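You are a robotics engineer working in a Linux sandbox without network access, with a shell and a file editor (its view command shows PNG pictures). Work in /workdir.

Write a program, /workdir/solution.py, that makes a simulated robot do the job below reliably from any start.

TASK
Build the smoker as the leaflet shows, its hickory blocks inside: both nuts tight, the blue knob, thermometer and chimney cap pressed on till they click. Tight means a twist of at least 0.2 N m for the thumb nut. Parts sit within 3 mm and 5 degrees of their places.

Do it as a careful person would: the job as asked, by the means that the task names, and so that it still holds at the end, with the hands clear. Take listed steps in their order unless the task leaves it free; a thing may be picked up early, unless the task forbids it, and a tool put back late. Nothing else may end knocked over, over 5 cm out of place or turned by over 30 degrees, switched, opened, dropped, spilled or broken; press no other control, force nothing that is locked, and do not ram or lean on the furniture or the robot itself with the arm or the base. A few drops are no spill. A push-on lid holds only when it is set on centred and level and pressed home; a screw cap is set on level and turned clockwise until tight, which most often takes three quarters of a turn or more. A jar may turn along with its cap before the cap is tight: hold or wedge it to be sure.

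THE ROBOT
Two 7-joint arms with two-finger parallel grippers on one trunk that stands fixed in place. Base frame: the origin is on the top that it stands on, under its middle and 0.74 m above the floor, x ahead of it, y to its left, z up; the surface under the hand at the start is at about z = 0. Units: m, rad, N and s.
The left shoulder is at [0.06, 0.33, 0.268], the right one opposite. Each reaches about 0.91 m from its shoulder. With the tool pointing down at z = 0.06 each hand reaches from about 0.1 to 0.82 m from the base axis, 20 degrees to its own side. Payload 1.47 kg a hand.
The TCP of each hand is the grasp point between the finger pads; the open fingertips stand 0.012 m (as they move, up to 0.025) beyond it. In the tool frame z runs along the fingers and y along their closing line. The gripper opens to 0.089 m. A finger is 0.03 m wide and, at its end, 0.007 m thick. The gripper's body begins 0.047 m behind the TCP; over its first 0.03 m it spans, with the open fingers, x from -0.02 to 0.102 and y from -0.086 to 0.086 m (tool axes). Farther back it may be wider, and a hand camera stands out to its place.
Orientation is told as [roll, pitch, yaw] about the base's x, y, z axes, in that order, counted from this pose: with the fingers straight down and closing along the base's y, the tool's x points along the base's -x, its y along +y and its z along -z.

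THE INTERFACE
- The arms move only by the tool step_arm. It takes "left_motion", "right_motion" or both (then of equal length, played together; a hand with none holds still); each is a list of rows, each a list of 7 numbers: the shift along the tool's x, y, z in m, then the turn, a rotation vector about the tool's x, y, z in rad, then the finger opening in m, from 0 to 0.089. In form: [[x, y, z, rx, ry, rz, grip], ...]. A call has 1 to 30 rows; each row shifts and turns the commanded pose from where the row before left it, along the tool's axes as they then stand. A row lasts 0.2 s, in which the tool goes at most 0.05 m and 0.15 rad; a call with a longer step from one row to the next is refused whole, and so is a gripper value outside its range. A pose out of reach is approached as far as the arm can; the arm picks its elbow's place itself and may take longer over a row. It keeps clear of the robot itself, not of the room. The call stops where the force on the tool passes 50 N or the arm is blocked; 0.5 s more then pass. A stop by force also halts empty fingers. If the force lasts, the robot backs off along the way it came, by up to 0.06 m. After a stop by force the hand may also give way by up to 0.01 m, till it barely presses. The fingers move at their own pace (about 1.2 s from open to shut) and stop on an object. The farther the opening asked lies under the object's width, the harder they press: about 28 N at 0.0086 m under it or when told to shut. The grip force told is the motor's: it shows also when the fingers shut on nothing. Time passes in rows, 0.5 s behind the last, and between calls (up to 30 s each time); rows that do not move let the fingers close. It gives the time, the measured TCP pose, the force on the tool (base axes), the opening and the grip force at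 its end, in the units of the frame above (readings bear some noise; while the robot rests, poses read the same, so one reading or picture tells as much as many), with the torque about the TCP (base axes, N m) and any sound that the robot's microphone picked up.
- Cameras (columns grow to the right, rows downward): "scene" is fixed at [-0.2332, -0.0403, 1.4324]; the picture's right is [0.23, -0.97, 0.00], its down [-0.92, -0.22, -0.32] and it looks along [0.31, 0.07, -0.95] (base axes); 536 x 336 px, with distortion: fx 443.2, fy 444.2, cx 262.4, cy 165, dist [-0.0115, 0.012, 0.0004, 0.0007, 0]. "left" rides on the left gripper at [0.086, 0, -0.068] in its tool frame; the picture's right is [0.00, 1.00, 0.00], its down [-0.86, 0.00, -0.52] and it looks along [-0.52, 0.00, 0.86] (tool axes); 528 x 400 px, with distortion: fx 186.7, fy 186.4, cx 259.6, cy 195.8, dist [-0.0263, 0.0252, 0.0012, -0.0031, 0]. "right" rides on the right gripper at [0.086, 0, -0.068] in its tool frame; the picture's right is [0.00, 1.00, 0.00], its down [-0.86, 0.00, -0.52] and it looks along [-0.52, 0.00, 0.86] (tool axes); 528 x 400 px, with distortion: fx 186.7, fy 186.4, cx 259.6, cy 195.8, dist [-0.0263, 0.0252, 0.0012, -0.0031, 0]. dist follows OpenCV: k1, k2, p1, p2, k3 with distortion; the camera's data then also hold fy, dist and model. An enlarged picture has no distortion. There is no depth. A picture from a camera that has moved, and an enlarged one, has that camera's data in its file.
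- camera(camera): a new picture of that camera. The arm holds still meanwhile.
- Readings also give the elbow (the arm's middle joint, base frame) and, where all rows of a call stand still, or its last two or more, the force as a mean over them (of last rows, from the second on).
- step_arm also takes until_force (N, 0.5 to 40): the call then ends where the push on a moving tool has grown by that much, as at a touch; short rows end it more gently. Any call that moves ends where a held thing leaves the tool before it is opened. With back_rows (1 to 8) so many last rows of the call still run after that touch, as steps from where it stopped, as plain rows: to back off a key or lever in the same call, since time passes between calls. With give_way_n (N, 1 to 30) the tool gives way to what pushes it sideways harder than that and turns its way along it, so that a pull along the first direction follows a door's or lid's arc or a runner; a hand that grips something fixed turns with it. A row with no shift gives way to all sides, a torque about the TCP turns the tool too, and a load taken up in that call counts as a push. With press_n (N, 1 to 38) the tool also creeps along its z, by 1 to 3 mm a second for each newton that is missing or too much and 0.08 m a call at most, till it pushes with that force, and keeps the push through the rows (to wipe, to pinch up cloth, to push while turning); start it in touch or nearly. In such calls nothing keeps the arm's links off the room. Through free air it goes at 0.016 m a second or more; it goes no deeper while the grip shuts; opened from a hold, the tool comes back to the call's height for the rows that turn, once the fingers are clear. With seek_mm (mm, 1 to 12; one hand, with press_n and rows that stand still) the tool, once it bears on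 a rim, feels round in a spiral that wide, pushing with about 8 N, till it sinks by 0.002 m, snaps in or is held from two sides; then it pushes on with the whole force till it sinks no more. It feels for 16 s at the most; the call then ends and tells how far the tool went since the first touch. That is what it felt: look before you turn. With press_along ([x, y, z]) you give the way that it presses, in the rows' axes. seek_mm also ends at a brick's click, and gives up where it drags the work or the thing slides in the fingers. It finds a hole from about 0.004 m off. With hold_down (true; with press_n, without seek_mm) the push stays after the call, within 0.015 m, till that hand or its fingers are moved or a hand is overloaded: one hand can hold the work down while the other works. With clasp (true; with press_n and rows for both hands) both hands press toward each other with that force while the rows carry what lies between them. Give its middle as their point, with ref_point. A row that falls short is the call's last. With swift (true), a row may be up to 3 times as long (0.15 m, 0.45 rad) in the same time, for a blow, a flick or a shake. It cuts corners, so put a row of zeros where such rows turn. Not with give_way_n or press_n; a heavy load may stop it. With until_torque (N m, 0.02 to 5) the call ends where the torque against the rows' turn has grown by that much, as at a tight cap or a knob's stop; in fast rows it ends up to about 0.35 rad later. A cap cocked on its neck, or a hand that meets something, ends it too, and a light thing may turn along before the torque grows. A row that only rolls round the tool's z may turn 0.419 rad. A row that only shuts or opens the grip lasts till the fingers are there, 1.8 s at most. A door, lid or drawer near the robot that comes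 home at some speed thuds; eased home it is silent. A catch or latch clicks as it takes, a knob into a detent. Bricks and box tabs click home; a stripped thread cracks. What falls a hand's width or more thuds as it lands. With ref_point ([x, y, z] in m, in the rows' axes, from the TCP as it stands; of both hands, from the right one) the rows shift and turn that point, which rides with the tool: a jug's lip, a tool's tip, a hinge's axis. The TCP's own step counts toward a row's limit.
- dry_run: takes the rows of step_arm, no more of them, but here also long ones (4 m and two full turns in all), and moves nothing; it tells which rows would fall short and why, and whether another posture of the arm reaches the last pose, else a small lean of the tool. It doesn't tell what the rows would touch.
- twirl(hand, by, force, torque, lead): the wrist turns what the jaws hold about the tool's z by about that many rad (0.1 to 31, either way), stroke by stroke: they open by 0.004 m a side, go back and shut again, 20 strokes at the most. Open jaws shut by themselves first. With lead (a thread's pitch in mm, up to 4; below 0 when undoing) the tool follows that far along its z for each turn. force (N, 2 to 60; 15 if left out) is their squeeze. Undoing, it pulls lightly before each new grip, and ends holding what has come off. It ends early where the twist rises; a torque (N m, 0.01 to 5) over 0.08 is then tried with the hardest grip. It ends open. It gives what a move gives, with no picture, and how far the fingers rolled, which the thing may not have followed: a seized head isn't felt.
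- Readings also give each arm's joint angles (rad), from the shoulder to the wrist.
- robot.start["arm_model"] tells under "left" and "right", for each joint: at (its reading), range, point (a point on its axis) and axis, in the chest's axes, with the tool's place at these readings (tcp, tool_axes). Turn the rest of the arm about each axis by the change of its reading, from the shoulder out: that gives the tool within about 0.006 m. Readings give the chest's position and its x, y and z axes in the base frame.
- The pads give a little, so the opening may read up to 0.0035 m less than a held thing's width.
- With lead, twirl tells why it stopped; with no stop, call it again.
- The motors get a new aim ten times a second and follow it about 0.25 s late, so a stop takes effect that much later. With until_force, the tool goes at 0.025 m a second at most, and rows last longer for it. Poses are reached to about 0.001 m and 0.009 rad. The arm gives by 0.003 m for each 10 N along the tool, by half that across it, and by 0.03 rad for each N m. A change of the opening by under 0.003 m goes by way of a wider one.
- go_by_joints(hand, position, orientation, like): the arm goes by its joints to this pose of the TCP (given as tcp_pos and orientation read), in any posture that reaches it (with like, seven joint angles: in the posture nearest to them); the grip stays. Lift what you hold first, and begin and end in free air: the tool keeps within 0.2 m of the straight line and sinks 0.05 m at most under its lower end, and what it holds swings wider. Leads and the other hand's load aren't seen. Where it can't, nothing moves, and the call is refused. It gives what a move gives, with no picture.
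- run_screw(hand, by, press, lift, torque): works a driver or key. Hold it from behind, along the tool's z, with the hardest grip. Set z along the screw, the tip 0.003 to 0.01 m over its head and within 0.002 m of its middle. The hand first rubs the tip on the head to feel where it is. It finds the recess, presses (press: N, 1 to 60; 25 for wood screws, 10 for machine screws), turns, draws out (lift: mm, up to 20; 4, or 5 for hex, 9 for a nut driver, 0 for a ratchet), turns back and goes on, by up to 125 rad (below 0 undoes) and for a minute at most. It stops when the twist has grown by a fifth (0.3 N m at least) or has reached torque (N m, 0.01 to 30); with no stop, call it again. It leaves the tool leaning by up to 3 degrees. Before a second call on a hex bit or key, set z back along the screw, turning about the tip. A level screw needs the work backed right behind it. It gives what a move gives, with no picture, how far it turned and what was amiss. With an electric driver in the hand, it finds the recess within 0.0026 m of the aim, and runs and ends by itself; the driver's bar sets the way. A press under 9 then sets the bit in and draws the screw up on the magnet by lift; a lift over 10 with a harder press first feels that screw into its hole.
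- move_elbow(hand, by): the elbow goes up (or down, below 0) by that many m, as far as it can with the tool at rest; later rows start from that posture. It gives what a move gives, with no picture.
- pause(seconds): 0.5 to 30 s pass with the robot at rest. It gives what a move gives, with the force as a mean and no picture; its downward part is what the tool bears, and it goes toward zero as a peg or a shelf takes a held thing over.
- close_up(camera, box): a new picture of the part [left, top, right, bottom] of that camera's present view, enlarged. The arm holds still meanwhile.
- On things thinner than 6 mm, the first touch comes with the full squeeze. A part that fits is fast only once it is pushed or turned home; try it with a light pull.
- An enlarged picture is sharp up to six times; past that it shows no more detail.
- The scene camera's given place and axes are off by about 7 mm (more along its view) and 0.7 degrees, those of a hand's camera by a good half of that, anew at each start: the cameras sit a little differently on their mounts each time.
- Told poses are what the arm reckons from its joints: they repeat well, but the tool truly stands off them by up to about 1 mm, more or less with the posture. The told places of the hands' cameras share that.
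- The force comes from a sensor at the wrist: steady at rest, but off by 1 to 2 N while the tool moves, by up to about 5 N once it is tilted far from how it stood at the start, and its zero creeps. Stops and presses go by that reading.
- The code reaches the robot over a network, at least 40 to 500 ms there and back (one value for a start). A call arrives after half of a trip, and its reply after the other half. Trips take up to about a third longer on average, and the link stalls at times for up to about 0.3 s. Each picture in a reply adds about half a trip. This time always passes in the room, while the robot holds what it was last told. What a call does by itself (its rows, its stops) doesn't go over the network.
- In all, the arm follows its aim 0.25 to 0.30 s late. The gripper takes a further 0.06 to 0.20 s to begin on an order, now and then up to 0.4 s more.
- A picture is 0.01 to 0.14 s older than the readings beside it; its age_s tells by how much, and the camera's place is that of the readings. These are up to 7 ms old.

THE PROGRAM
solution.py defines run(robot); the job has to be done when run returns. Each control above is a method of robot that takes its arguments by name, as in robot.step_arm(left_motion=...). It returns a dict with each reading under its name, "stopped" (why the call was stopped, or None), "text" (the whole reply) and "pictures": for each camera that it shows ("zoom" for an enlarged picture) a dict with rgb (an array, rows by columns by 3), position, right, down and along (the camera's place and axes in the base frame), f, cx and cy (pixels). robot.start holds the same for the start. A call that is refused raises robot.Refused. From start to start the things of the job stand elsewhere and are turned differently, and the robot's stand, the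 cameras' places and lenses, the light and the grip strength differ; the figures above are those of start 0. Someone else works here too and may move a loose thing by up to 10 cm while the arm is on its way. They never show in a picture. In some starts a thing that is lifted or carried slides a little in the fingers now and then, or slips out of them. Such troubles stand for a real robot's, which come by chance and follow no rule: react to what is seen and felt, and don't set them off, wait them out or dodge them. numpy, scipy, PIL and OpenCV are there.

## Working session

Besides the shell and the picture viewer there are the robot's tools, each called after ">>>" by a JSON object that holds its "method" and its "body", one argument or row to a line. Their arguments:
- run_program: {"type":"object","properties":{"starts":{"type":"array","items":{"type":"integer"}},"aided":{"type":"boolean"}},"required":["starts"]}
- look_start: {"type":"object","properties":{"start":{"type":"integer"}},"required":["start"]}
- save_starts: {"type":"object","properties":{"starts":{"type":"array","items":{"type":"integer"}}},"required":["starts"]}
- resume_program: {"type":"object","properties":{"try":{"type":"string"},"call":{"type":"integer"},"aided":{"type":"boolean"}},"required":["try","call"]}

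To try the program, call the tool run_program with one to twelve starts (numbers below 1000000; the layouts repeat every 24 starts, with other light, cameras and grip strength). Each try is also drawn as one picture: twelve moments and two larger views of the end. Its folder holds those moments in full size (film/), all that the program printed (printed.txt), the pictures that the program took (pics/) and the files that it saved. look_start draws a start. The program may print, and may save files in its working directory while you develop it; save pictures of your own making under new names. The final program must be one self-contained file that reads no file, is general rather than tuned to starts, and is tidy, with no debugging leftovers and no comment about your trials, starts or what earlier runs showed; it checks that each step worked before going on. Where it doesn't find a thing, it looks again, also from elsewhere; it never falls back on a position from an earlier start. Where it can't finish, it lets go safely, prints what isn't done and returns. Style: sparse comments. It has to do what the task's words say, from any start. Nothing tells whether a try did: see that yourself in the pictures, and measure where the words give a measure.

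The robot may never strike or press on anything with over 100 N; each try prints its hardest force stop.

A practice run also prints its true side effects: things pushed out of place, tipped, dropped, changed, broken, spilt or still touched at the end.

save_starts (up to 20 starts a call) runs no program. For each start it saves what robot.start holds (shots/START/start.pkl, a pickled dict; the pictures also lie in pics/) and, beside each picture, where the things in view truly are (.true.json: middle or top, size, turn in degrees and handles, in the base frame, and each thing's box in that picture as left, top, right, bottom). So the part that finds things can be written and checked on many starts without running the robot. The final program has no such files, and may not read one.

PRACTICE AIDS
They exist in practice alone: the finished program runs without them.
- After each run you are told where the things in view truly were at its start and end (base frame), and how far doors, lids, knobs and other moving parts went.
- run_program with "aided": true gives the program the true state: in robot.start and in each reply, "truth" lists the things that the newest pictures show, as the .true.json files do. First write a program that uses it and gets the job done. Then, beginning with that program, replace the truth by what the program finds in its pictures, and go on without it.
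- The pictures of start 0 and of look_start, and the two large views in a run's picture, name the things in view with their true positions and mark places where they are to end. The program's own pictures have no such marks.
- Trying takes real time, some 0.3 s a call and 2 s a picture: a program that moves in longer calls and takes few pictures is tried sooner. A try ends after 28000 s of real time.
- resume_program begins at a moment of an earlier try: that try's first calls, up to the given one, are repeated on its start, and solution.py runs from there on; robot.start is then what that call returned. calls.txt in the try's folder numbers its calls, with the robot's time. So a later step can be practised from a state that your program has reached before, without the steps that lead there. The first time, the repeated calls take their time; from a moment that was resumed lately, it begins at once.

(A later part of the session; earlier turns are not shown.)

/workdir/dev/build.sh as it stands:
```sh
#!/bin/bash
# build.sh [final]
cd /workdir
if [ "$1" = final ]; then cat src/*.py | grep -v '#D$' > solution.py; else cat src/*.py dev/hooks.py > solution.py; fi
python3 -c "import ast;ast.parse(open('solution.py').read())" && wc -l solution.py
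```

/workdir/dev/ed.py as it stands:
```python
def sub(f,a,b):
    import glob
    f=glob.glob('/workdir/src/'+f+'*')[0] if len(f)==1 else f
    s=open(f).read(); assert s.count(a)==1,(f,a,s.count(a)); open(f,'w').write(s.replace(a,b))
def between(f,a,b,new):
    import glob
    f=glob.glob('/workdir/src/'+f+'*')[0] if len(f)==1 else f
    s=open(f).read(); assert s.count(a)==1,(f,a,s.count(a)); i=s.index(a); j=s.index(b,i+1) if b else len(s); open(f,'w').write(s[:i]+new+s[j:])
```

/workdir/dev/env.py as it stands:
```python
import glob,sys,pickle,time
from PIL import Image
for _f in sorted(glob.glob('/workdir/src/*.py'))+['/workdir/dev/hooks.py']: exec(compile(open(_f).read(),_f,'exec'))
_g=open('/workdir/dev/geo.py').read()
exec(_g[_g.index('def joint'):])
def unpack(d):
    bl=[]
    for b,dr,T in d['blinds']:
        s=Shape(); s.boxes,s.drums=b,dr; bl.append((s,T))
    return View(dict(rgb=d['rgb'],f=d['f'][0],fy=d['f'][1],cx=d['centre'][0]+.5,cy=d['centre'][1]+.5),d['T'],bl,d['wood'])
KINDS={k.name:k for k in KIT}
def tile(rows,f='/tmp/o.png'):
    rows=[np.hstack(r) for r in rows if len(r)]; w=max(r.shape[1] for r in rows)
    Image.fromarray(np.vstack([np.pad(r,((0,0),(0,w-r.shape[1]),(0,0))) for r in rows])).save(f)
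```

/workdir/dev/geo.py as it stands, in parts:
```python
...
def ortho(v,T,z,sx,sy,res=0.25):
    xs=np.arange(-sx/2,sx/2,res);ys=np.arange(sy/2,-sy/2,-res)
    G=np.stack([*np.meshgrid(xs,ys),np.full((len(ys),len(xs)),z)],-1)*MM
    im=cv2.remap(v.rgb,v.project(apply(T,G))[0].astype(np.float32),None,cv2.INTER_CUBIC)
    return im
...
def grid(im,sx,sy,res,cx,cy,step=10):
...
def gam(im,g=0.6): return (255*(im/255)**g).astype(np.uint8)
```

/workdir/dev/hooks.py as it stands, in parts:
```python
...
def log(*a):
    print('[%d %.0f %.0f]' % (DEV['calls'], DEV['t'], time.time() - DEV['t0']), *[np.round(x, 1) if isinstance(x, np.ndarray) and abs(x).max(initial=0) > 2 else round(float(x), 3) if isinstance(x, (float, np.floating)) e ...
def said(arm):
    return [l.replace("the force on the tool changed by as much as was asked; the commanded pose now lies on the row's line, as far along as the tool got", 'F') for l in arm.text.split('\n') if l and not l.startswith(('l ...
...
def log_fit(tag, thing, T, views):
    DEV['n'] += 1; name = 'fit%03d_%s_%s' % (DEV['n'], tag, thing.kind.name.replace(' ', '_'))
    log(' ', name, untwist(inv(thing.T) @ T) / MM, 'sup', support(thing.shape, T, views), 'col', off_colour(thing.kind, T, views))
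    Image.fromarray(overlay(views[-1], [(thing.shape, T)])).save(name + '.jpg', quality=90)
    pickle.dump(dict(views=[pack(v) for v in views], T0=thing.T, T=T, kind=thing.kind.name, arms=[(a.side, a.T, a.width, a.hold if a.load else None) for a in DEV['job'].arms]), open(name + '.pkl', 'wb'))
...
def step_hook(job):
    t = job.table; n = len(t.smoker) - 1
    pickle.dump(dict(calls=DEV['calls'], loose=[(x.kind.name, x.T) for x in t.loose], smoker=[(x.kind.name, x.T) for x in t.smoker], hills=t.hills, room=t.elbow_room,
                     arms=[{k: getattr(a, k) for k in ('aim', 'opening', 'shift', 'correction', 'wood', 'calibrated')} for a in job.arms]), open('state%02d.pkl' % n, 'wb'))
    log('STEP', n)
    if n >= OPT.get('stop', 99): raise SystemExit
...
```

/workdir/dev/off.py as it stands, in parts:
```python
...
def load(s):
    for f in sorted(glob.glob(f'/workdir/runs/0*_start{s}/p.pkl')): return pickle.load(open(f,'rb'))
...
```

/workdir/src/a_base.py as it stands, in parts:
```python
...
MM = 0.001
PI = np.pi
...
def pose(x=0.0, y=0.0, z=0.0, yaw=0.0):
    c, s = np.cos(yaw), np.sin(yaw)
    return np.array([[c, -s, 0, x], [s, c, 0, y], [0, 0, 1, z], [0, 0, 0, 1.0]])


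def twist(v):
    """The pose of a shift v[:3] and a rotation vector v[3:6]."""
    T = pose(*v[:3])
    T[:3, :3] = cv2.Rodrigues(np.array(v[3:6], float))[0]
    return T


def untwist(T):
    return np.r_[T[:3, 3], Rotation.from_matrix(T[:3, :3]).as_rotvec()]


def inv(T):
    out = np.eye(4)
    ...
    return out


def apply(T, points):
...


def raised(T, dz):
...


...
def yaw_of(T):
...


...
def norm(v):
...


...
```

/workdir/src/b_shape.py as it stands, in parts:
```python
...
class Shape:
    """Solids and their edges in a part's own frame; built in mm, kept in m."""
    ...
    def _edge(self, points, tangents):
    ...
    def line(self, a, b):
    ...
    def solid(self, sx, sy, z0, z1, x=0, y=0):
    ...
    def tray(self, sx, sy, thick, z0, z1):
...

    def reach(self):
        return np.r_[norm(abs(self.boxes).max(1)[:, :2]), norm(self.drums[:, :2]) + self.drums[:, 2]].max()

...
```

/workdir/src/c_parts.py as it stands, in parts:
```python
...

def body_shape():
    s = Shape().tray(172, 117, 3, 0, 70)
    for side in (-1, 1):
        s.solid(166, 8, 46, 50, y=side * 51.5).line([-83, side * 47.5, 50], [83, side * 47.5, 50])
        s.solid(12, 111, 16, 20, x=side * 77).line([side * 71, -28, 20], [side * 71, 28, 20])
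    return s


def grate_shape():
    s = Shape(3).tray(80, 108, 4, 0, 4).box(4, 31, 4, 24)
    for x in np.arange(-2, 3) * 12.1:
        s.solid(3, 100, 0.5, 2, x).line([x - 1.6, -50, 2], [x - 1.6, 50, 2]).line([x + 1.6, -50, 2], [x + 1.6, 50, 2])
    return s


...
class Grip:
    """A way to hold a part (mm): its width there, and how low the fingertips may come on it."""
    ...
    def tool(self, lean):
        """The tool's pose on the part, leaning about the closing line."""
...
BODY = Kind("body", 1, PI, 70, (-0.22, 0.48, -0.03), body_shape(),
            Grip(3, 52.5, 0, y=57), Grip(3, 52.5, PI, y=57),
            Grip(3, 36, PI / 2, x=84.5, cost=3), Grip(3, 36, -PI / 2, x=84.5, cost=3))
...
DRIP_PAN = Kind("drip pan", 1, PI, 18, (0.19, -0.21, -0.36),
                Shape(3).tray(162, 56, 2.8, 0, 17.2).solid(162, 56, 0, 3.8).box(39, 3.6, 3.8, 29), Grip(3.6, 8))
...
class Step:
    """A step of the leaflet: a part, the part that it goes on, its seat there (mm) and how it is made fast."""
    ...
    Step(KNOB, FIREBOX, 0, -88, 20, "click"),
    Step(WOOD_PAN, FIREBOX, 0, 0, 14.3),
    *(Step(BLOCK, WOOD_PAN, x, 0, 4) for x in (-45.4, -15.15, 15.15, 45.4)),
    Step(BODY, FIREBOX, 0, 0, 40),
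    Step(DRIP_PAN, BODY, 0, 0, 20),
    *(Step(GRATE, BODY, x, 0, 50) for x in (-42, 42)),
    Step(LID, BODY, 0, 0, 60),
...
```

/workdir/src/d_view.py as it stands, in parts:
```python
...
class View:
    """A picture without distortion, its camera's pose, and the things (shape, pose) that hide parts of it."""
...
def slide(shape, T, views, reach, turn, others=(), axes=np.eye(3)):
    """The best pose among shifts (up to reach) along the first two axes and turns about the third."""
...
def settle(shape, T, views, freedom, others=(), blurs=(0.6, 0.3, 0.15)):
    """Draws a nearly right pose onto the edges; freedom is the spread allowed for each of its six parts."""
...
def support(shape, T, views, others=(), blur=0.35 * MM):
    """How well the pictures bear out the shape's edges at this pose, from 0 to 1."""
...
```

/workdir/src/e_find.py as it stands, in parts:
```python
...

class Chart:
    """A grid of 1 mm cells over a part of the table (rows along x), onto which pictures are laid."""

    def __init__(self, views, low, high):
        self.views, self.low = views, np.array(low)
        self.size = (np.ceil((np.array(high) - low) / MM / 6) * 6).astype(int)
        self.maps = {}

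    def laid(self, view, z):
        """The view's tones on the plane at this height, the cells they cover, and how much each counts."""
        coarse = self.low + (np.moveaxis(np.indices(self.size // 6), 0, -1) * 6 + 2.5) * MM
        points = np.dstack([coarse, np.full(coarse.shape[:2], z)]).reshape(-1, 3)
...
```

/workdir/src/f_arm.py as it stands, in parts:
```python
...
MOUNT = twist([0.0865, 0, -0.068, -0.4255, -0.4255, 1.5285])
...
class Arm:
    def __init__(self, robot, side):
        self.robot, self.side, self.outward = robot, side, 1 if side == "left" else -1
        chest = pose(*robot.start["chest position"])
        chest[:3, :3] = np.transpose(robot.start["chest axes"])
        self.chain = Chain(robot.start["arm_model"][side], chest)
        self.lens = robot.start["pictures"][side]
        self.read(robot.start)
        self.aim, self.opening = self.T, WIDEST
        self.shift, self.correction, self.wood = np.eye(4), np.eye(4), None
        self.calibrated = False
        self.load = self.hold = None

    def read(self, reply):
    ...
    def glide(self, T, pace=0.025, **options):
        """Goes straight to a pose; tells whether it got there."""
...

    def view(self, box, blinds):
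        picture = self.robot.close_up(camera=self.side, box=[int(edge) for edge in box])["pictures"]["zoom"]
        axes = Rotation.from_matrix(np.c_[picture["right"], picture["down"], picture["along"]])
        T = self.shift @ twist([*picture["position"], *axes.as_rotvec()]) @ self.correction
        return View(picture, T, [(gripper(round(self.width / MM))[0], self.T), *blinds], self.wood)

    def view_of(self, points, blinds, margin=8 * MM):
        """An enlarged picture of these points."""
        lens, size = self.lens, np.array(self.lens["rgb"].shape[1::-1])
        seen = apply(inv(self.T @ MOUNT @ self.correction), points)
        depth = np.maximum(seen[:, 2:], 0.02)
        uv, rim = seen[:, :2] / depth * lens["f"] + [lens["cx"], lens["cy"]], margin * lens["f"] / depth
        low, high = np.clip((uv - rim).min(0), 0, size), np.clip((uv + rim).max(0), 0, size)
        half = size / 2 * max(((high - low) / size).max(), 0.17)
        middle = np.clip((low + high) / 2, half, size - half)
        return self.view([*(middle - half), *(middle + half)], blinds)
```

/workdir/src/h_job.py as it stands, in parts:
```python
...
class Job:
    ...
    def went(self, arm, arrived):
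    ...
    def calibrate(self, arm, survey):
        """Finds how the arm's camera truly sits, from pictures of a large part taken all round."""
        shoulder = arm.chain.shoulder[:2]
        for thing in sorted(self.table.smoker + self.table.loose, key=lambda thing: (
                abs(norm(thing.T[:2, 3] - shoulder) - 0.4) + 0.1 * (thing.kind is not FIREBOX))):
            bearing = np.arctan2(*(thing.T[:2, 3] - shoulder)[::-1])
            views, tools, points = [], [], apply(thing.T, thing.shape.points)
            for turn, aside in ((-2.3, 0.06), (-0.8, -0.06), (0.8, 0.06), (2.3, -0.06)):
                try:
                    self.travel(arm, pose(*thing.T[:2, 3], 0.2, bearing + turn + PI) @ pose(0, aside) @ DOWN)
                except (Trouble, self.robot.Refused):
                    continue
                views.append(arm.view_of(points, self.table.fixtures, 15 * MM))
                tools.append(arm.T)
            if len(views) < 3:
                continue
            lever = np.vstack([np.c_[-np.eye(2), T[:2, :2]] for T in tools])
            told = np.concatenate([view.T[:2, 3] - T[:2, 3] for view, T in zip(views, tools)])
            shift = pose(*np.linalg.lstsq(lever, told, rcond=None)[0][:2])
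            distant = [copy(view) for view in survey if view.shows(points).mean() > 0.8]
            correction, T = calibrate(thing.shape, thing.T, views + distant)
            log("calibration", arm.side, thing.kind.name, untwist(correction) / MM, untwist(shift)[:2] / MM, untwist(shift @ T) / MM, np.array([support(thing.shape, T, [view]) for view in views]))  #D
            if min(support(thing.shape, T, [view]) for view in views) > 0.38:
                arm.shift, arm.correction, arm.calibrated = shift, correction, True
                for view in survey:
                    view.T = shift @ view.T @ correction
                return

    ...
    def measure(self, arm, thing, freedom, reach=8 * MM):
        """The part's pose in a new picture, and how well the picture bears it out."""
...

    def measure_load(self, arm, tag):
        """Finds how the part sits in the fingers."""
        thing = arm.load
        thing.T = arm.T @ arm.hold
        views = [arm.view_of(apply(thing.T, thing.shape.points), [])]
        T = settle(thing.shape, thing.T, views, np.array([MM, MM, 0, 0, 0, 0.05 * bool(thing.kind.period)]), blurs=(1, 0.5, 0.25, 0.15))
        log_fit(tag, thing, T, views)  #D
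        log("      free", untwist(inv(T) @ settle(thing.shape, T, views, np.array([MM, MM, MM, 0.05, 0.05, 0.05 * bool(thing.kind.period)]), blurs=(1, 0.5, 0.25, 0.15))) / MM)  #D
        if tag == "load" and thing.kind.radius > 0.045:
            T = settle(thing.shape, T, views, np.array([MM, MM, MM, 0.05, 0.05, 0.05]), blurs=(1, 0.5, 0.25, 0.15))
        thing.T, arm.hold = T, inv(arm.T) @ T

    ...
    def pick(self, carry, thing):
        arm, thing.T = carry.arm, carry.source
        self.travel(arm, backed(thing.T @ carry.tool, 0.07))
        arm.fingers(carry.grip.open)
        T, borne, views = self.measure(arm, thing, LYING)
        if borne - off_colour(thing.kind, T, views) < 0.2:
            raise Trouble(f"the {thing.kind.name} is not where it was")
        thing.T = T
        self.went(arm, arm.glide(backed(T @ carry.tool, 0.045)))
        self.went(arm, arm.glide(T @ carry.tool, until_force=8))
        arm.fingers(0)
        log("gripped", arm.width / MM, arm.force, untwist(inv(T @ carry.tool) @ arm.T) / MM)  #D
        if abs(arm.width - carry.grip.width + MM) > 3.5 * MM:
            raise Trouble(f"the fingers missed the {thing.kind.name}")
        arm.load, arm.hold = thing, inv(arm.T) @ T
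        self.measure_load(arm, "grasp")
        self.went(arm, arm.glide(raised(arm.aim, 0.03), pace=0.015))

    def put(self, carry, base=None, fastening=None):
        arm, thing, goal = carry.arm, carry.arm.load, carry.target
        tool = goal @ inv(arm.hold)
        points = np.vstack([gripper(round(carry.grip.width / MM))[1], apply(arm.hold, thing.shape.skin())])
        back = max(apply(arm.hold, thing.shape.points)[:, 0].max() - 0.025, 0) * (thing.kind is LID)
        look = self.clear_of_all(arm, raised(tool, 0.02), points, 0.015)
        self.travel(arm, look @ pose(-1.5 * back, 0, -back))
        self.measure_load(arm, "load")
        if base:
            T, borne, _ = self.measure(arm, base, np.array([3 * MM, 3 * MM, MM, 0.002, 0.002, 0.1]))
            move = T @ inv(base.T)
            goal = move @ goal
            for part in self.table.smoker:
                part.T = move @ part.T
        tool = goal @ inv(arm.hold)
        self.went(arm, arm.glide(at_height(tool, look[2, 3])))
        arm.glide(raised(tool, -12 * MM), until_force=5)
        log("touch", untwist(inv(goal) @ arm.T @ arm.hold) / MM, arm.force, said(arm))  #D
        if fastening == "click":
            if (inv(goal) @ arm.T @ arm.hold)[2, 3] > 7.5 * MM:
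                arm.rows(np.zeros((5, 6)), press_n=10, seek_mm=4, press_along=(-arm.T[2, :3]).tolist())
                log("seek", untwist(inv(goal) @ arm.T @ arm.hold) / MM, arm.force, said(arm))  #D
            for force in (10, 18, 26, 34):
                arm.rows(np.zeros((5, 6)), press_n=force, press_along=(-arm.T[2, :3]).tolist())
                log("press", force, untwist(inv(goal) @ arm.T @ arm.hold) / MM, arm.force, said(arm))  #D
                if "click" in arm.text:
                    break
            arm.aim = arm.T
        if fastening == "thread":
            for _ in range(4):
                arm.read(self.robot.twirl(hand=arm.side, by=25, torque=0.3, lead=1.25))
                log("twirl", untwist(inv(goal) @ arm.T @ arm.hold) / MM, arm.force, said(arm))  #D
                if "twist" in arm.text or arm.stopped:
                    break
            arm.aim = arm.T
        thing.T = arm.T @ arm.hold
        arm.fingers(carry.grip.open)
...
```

```bash
cd /workdir && cat > /tmp/m.py <<'E'
exec(open('/workdir/dev/env.py').read())
D=pickle.load(open('runs/015_start0/parts.pkl','rb'))
vs=[unpack(v) for v in D['body']['views']]; T=D['body']['T']
r=[]
for v in vs:
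    e=apply(inv(T),v.T[:3,3]); print(e*1000)
    s=-np.sign(e[1])
    if abs(e[1])>0.05: r.append(grid(gam(ortho(v,T@pose(0,s*0.0475,0.055)@twist([0,0,0,PI/2,0,0]),0,50,40,.16)),50,40,.16,0,55,5))
    s=-np.sign(e[0])
    if abs(e[0])>0.05: r.append(grid(gam(ortho(v,T@pose(s*0.071,0.03,0.025,PI/2)@twist([0,0,0,PI/2,0,0]),0,50,40,.16)),50,40,.16,30,25,5))
L=lambda f:cv2.resize(np.array(Image.open(glob.glob('runs/016_start2/fit%03d*.jpg'%f)[0])),(416,315),interpolation=cv2.INTER_AREA)
tile([r[:4],r[4:8],[L(12),L(13),L(14)],[L(17),L(18),L(3)]])
E
python3 /tmp/m.py
```

```text
[-113.24 -157.87  132.56]
[191.7   33.09 133.35]
[-64.77 105.95 214.4 ]
[  65.43 -105.56  214.5 ]
[  8.85   5.88 252.73]
```

View /tmp/o.png

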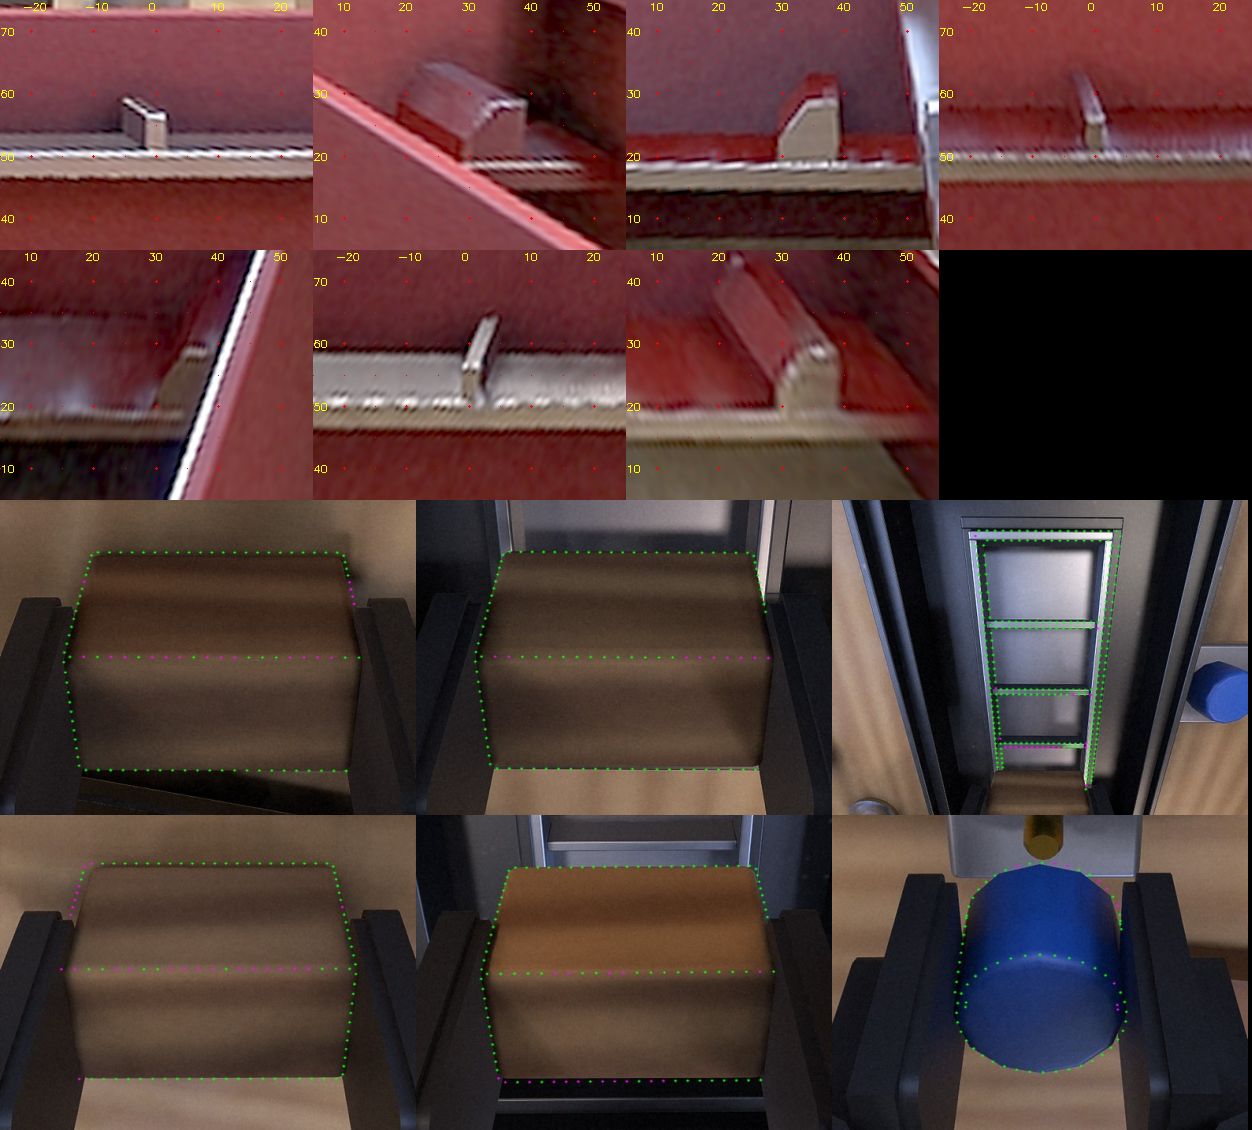

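```bash
cd /workdir && cat > /tmp/m.py <<'E'
exec(open('/workdir/dev/env.py').read())
run='runs/016_start2'
st=pickle.load(open(run+'/state00.pkl','rb'))
rows={0:[],1:[]}
for f in sorted(glob.glob(run+'/fit*.pkl'))[:31]:
    d=pickle.load(open(f,'rb')); V=d['views'][0]['T']; i=int(np.argmin([norm(a[1][:3,3]-V[:3,3]) for a in d['arms']])); T=d['arms'][i][1]
    rows[i].append((f[len(run)+4:-4],T,V@inv(st['arms'][i]['correction'])))
for i in rows:
    M=np.mean([untwist(inv(T)@V) for _,T,V in rows[i]],0); print(i,M*1000,st['arms'][i]['shift'][:2,3]*1000)
    for n,T,V in rows[i]:
        E=V@inv(twist(M)); print('%-22s'%n,T[:3,3],'%5.2f'%yaw_of(T),(E[:3,3]-T[:3,3])*1000,(untwist(inv(T)@E)[3:]*1000).round(1))
E
python3 /tmp/m.py
```

```text
0 [  86.47    0.1   -68.65 -426.09 -425.29 1528.91] [-0.41  0.81]
001_measure_knob       [ 0.23 -0.11  0.1 ]  1.02 [0.18 0.01 0.06] [ 0.1 -1.   0.1]
002_grasp_knob         [ 0.23 -0.11  0.03]  1.11 [-0.07 -0.08  0.09] [-0.  -1.  -0.1]
003_load_knob          [0.21 0.1  0.08] -0.02 [ 0.09 -0.06 -0.14] [0.6 1.5 0.2]
004_measure_firebox    [0.21 0.1  0.08] -0.02 [ 0.08 -0.07 -0.14] [0.5 1.5 0.2]
005_measure_knob       [0.21 0.11 0.1 ] -0.03 [ 0.59 -0.04  0.15] [ 0.4 -1.9  1.1]
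006_measure_wood_pan   [0.41 0.05 0.1 ]  1.60 [ 0.05 -0.18 -0.05] [-1.2 -0.6  1. ]
007_grasp_wood_pan     [0.41 0.05 0.03]  1.60 [-0.2  -0.2   0.27] [-1.2 -0.8  0.5]
008_load_wood_pan      [0.3  0.1  0.07]  1.55 [0.17 0.04 0.05] [-0.7  0.1 -0.5]
009_measure_firebox    [0.3  0.1  0.07]  1.55 [ 0.15 -0.06  0.05] [-0.6  0.1 -0.3]
010_measure_wood_pan   [0.3  0.1  0.11]  1.55 [0.14 0.44 0.23] [ 0.1  1.5 -0.3]
016_measure_block      [ 0.34 -0.11  0.11]  0.19 [ 0.24 -0.04 -0.18] [ 0.3  1.1 -0.5]
017_grasp_block        [ 0.34 -0.11  0.04]  0.20 [ 0.42 -0.03 -0.15] [0.7 0.8 0.4]
018_load_block         [0.3  0.12 0.11]  1.55 [-0.04  0.03  0.05] [-0.2 -0.9 -0.4]
019_measure_wood_pan   [0.3  0.12 0.11]  1.55 [-0.05 -0.07 -0.05] [-0.2 -0.9 -0.3]
020_measure_block      [0.3  0.12 0.13]  1.54 [0.26 0.65 0.49] [-0.3  0.8 -0.2]
026_measure_block      [ 0.15 -0.17  0.11]  0.71 [-0.34 -0.31  0.29] [0.7 0.5 0.3]
027_grasp_block        [ 0.13 -0.18  0.04]  0.69 [-0.14 -0.02 -0.04] [-0.2 -0.  -0.4]
028_load_block         [0.3  0.07 0.11]  1.55 [-0.58 -0.91 -0.32] [ 0.6 -1.1 -0.9]
029_measure_wood_pan   [0.3  0.07 0.11]  1.55 [-0.75 -0.79 -0.26] [ 0.3 -0.7 -1. ]
030_measure_block      [0.3  0.06 0.13]  1.55 [ 0.43 -0.02  0.47] [0.9 0.9 1.2]
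031_measure_body       [ 0.48 -0.14  0.15]  0.20 [ 0.16 -0.01 -0.08] [-0.3  0.   0.1]
1 [  86.55   -0.1   -67.67 -425.11 -426.07 1528.37] [-0.49  0.89]
011_measure_block      [ 0.32 -0.03  0.11] -1.34 [ 0.1  -0.09 -0.2 ] [-0.  -0.2 -0.4]
012_grasp_block        [ 0.32 -0.03  0.04] -1.34 [ 0.03  0.04 -0.04] [ 0.9 -0.1  0.3]
013_load_block         [0.3  0.15 0.09] -1.59 [0.19 0.31 0.22] [ 1.1 -0.5 -0.1]
014_measure_wood_pan   [0.3  0.15 0.09] -1.59 [-0.02  0.32  0.24] [ 0.9 -0.8  0. ]
015_measure_block      [0.3  0.15 0.14] -1.59 [-0.02  0.05 -0.08] [-0.6 -0.6 -0.1]
021_measure_block      [ 0.3  -0.22  0.11]  0.61 [ 0.49 -0.06 -0.22] [-1.3  0.6  0.5]
022_grasp_block        [ 0.3  -0.22  0.04]  0.61 [ 0.27  0.25 -0.01] [-1.1  0.4  0.6]
023_load_block         [0.3  0.09 0.1 ] -1.59 [ 0.18  0.05 -0.19] [-0.1  0.5 -0.2]
024_measure_wood_pan   [0.3  0.09 0.1 ] -1.59 [0.1  0.05 0.01] [-0.   0.5 -0.1]
025_measure_block      [0.3  0.09 0.13] -1.60 [-0.27  0.02  0.27] [ 0.4  0.2 -0.4]
```

```bash
cd /workdir && python3 - <<'E'
exec(open('dev/ed.py').read())
between('c','def body_shape','def grate_shape','''def body_shape():
    s = Shape().tray(172, 117, 2.7, 0, 70)
    for side in (-1, 1):
        s.solid(166, 8, 46, 50, y=side * 51.5).line([-83, side * 47.5, 50], [83, side * 47.5, 50])
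        s.solid(12, 111, 15, 18.5, x=side * 77).line([side * 71, -28, 18.5], [side * 71, 28, 18.5])
    return s


''')
sub('c','Grip(3, 52.5, 0, y=57), Grip(3, 52.5, PI, y=57)','Grip(3, 57.5, 0, y=57), Grip(3, 57.5, PI, y=57)')
sub('c','0, 0, 14.3),','0, 0, 14),'); sub('c','Step(DRIP_PAN, BODY, 0, 0, 20)','Step(DRIP_PAN, BODY, 0, 0, 18.5)'); sub('c','(-42, 42)','(-42.25, 42.25)')
sub('b','    def reach(self):','''    def add(self, other, shift):
        self.boxes = np.vstack([self.boxes, other.boxes + shift])
        self.drums = np.vstack([self.drums, other.drums + shift[[0, 1, 2, 2, 2]] * [1, 1, 0, 1, 1]])
        return self._edge((other.points + shift) / MM, other.tangents)

    def reach(self):''')
sub('f','''        self.shift, self.correction, self.wood = np.eye(4), np.eye(4), None
''','''        self.shift, self.correction, self.mount, self.wood = np.eye(4), np.eye(4), MOUNT, None
        self.sittings = []
''')
sub('f','''        return View(picture, T, [(gripper''','''        if self.calibrated:
            self.T = T @ inv(self.mount)
        else:
            self.sittings.append((self.T, T))
        return View(picture, T, [(gripper''')
sub('f','inv(self.T @ MOUNT @ self.correction)','inv(self.T @ self.mount)')
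sub('f','    def view(self, box, blinds):','''    def correct_camera(self, correction):
        """Takes on a correction of the camera's pose, and ties that pose to the tool's readings."""
        levers = np.vstack([np.c_[-np.eye(2), tool[:2, :3]] for tool, _ in self.sittings])
        offsets = np.concatenate([(camera - tool @ MOUNT)[:2, 3] for tool, camera in self.sittings])
        self.shift = pose(*np.linalg.lstsq(levers[:, :4], offsets, rcond=None)[0][:2])
        told = np.mean([untwist(inv(tool) @ self.shift @ camera) for tool, camera in self.sittings], 0)
        self.correction, self.mount, self.calibrated = correction, twist(told) @ correction, True

    def view(self, box, blinds):''')
sub('h','views, tools, points = [], [], apply','views, points = [], apply')
sub('h','                tools.append(arm.T)\n','')
between('h','            lever = np.vstack','            distant =','')
sub('h',' untwist(shift)[:2] / MM, untwist(shift @ T) / MM,',' untwist(T) / MM,')
sub('h','arm.shift, arm.correction, arm.calibrated = shift, correction, True','arm.correct_camera(correction)')
sub('h','view.T = shift @ view.T @ correction','view.T = arm.shift @ view.T @ correction')
sub('dev/hooks.py',"'correction', 'wood'","'correction', 'mount', 'wood'")
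sub('h','    def measure_load','''    def measure_smoker(self, arm, base):
        """Finds the smoker as a whole in a new picture, and then this part of it."""
        whole = Shape()
        for part in self.table.smoker:
            whole.add(part.shape, apply(inv(base.T), part.T[:3, 3]))
        blinds = self.table.fixtures + [(thing.shape, thing.T) for thing in self.table.loose]
        views = [arm.view_of(apply(base.T, base.shape.points), blinds, max(0.095 - base.kind.radius, 0.01))]
        T = settle(whole, slide(whole, base.T, views, 8 * MM, 0.05), views, STACKED, blurs=(1, 0.5))
        T = settle(base.shape, T, views, STACKED * [1, 1, 1, 1, 1, bool(base.kind.period)], [(whole, T)], (0.4, 0.25, 0.15))
        log_fit("smoker", base, T, views)  #D
        log("      whole", support(whole, T, views))  #D
        move = T @ inv(base.T)
        for part in self.table.smoker:
            part.T = move @ part.T
        return move

    def measure_load''')
sub('e','\n\n\nclass Chart:','\nSTACKED = np.array([3 * MM, 3 * MM, MM, 0, 0, 0.1])\n\n\nclass Chart:')
between('h','            T, borne, _ = self.measure(arm, base','        tool = goal @ inv(arm.hold)\n        self.went','''            goal = self.measure_smoker(arm, base) @ goal
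''')
between('h','        if fastening == "click":','        if fastening == "thread":','''        if fastening == "click" and "snap" not in arm.text:
            if (inv(goal) @ arm.T @ arm.hold)[2, 3] > 7.5 * MM:
                arm.rows(np.zeros((5, 6)), press_n=10, seek_mm=4, press_along=(-arm.T[2, :3]).tolist())
                log("seek", untwist(inv(goal) @ arm.T @ arm.hold) / MM, arm.force, said(arm))  #D
            for force in (10, 18, 26, 34):
                if "snap" in arm.text:
                    break
                arm.rows(np.zeros((5, 6)), press_n=force, press_along=(-arm.T[2, :3]).tolist())
                log("press", force, untwist(inv(goal) @ arm.T @ arm.hold) / MM, arm.force, said(arm))  #D
            arm.aim = arm.T
''')
sub('h','''        self.went(arm, arm.glide(raised(arm.aim, 0.03), pace=0.015))
''','''        self.went(arm, arm.glide(raised(arm.aim, 0.03), pace=0.015))
        log("lifted", arm.width / MM, arm.force)  #D
''')
E
dev/build.sh; cat > dev/lg <<'E'
#!/bin/bash
# lg run from to [width]
sed -n "/STEP $2\$/,/STEP $3\$/p" /workdir/runs/$1/log.txt | cut -d']' -f2- | sed 's/  */ /g; s/stopped in row . (\(left\|right\) hand)//' | cut -c1-${4:-150} | grep -v 'make way'
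E
chmod +x dev/lg
```

```text
1279 solution.py
```

>>> {"method": "run_program", "body": {
  "starts": [2,5],
  "aided": true
}}

```text
start 2: the program ran to its end; ended at 917 s after 451 calls; force stops 0; side effects: none; picture: runs/017_start2/film.png
truly, at the start (base frame, m): smoker firebox middle [0.276, 0.104, 0.024], turned -91.0 degrees; wood pan middle [0.411, 0.046, 0.009], turned -88.0 degrees; hickory block middle [0.124, -0.187, 0.014], turned -140.0 degrees; hickory block middle [0.3, -0.222, 0.014], turned -145.0 degrees; hickory block middle [0.339, -0.111, 0.014], turned -169.0 degrees; hickory block middle [0.319, -0.028, 0.014], turned -77.0 degrees; smoker body middle [0.49, -0.196, 0.035], turned -169.0 degrees; drip pan middle [0.513, 0.023, 0.015], turned -85.0 degrees; half grate middle [0.446, 0.463, 0.012], turned -95.0 degrees; half grate middle [0.489, 0.355, 0.012], turned 93.0 degrees; smoker lid middle [0.249, 0.411, 0.033], turned -83.0 degrees; handle spacer middle [0.259, -0.039, 0.01], turned -87.0 degrees; handle spacer middle [0.374, 0.227, 0.01], turned 145.0 degrees; wooden handle bar middle [0.138, 0.047, 0.006], turned 81.0 degrees; chimney pipe middle [0.43, 0.209, 0.028], turned -33.0 degrees; thumb nut middle [0.453, 0.149, 0.008], turned 121.0 degrees
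truly, at the end (base frame, m): smoker firebox middle [0.276, 0.104, 0.024], turned -91.0 degrees; wood pan middle [0.298, 0.103, 0.023], turned -91.0 degrees; smoker body middle [0.298, 0.103, 0.075], turned -91.0 degrees; drip pan middle [0.299, 0.103, 0.073], turned -91.0 degrees; half grate middle [0.297, 0.062, 0.102], turned -91.0 degrees; half grate middle [0.298, 0.145, 0.102], turned 88.0 degrees; smoker lid middle [0.299, 0.102, 0.136], turned -91.0 degrees; handle spacer middle [0.298, 0.067, 0.132], turned -12.0 degrees; handle spacer middle [0.299, 0.137, 0.132], turned 102.0 degrees; wooden handle bar middle [0.299, 0.102, 0.148], turned 89.0 degrees; chimney pipe middle [0.334, 0.038, 0.15], turned -63.0 degrees; thumb nut middle [0.299, 0.137, 0.161], turned -61.0 degrees; thumb nut middle [0.298, 0.067, 0.161], turned 113.0 degrees; chimney cap middle [0.334, 0.038, 0.185], turned 163.0 degrees; dial thermometer middle [0.264, 0.163, 0.132], turned -8.0 degrees; air knob middle [0.21, 0.105, 0.03], turned 4.0 degrees

start 5: the program ran to its end; ended at 585 s after 394 calls; force stops 0; side effects: none; picture: runs/017_start5/film.png
truly, at the start (base frame, m): smoker firebox middle [0.296, 0.018, 0.024], turned -90.0 degrees; wood pan middle [0.44, -0.07, 0.009], turned -90.0 degrees; hickory block middle [0.262, -0.226, 0.014], turned 33.0 degrees; hickory block middle [0.358, -0.123, 0.014], turned -129.0 degrees; hickory block middle [0.264, 0.168, 0.014], turned 68.0 degrees; hickory block middle [0.13, 0.051, 0.014], turned -79.0 degrees; smoker body middle [0.552, -0.24, 0.035], turned 3.0 degrees; drip pan middle [0.513, -0.075, 0.015], turned -90.0 degrees; half grate middle [0.475, 0.412, 0.012], turned 53.0 degrees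; half grate middle [0.478, 0.278, 0.012], turned 84.0 degrees; smoker lid middle [0.254, 0.355, 0.033], turned 95.0 degrees; handle spacer middle [0.226, 0.224, 0.01], turned -99.0 degrees; handle spacer middle [0.279, -0.159, 0.01], turned 98.0 degrees; wooden handle bar middle [0.258, -0.329, 0.006], turned -17.0 degrees; chimney pipe middle [0.453, 0.057, 0.028], turned 105.0 degrees; thumb nut middle [0.176, -0.036, 0.008], turned 20.0 degrees
truly, at the end (base frame, m): smoker firebox middle [0.296, 0.018, 0.024], turned -90.0 degrees; wood pan middle [0.318, 0.018, 0.023], turned -90.0 degrees; hickory block middle [0.318, 0.065, 0.032], turned -90.0 degrees; hickory block middle [0.318, 0.034, 0.032], turned 90.0 degrees; smoker body middle [0.317, 0.018, 0.075], turned 90.0 degrees; drip pan middle [0.452, -0.06, 0.015], turned -99.0 degrees; half grate middle [0.317, -0.024, 0.102], turned 90.0 degrees; half grate middle [0.317, 0.06, 0.102], turned 90.0 degrees; smoker lid middle [0.318, 0.017, 0.136], turned -90.0 degrees; handle spacer middle [0.318, -0.018, 0.132], turned -92.0 degrees; handle spacer middle [0.318, 0.052, 0.132], turned 113.0 degrees; wooden handle bar middle [0.294, 0.001, 0.128], turned -94.0 degrees; chimney pipe middle [0.353, -0.047, 0.15], turned 91.0 degrees; thumb nut middle [0.284, 0.052, 0.137], turned -84.0 degrees; thumb nut middle [0.288, -0.028, 0.142], turned 172.0 degrees; chimney cap middle [0.124, 0.159, 0.015], turned -102.0 degrees
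crashed
```

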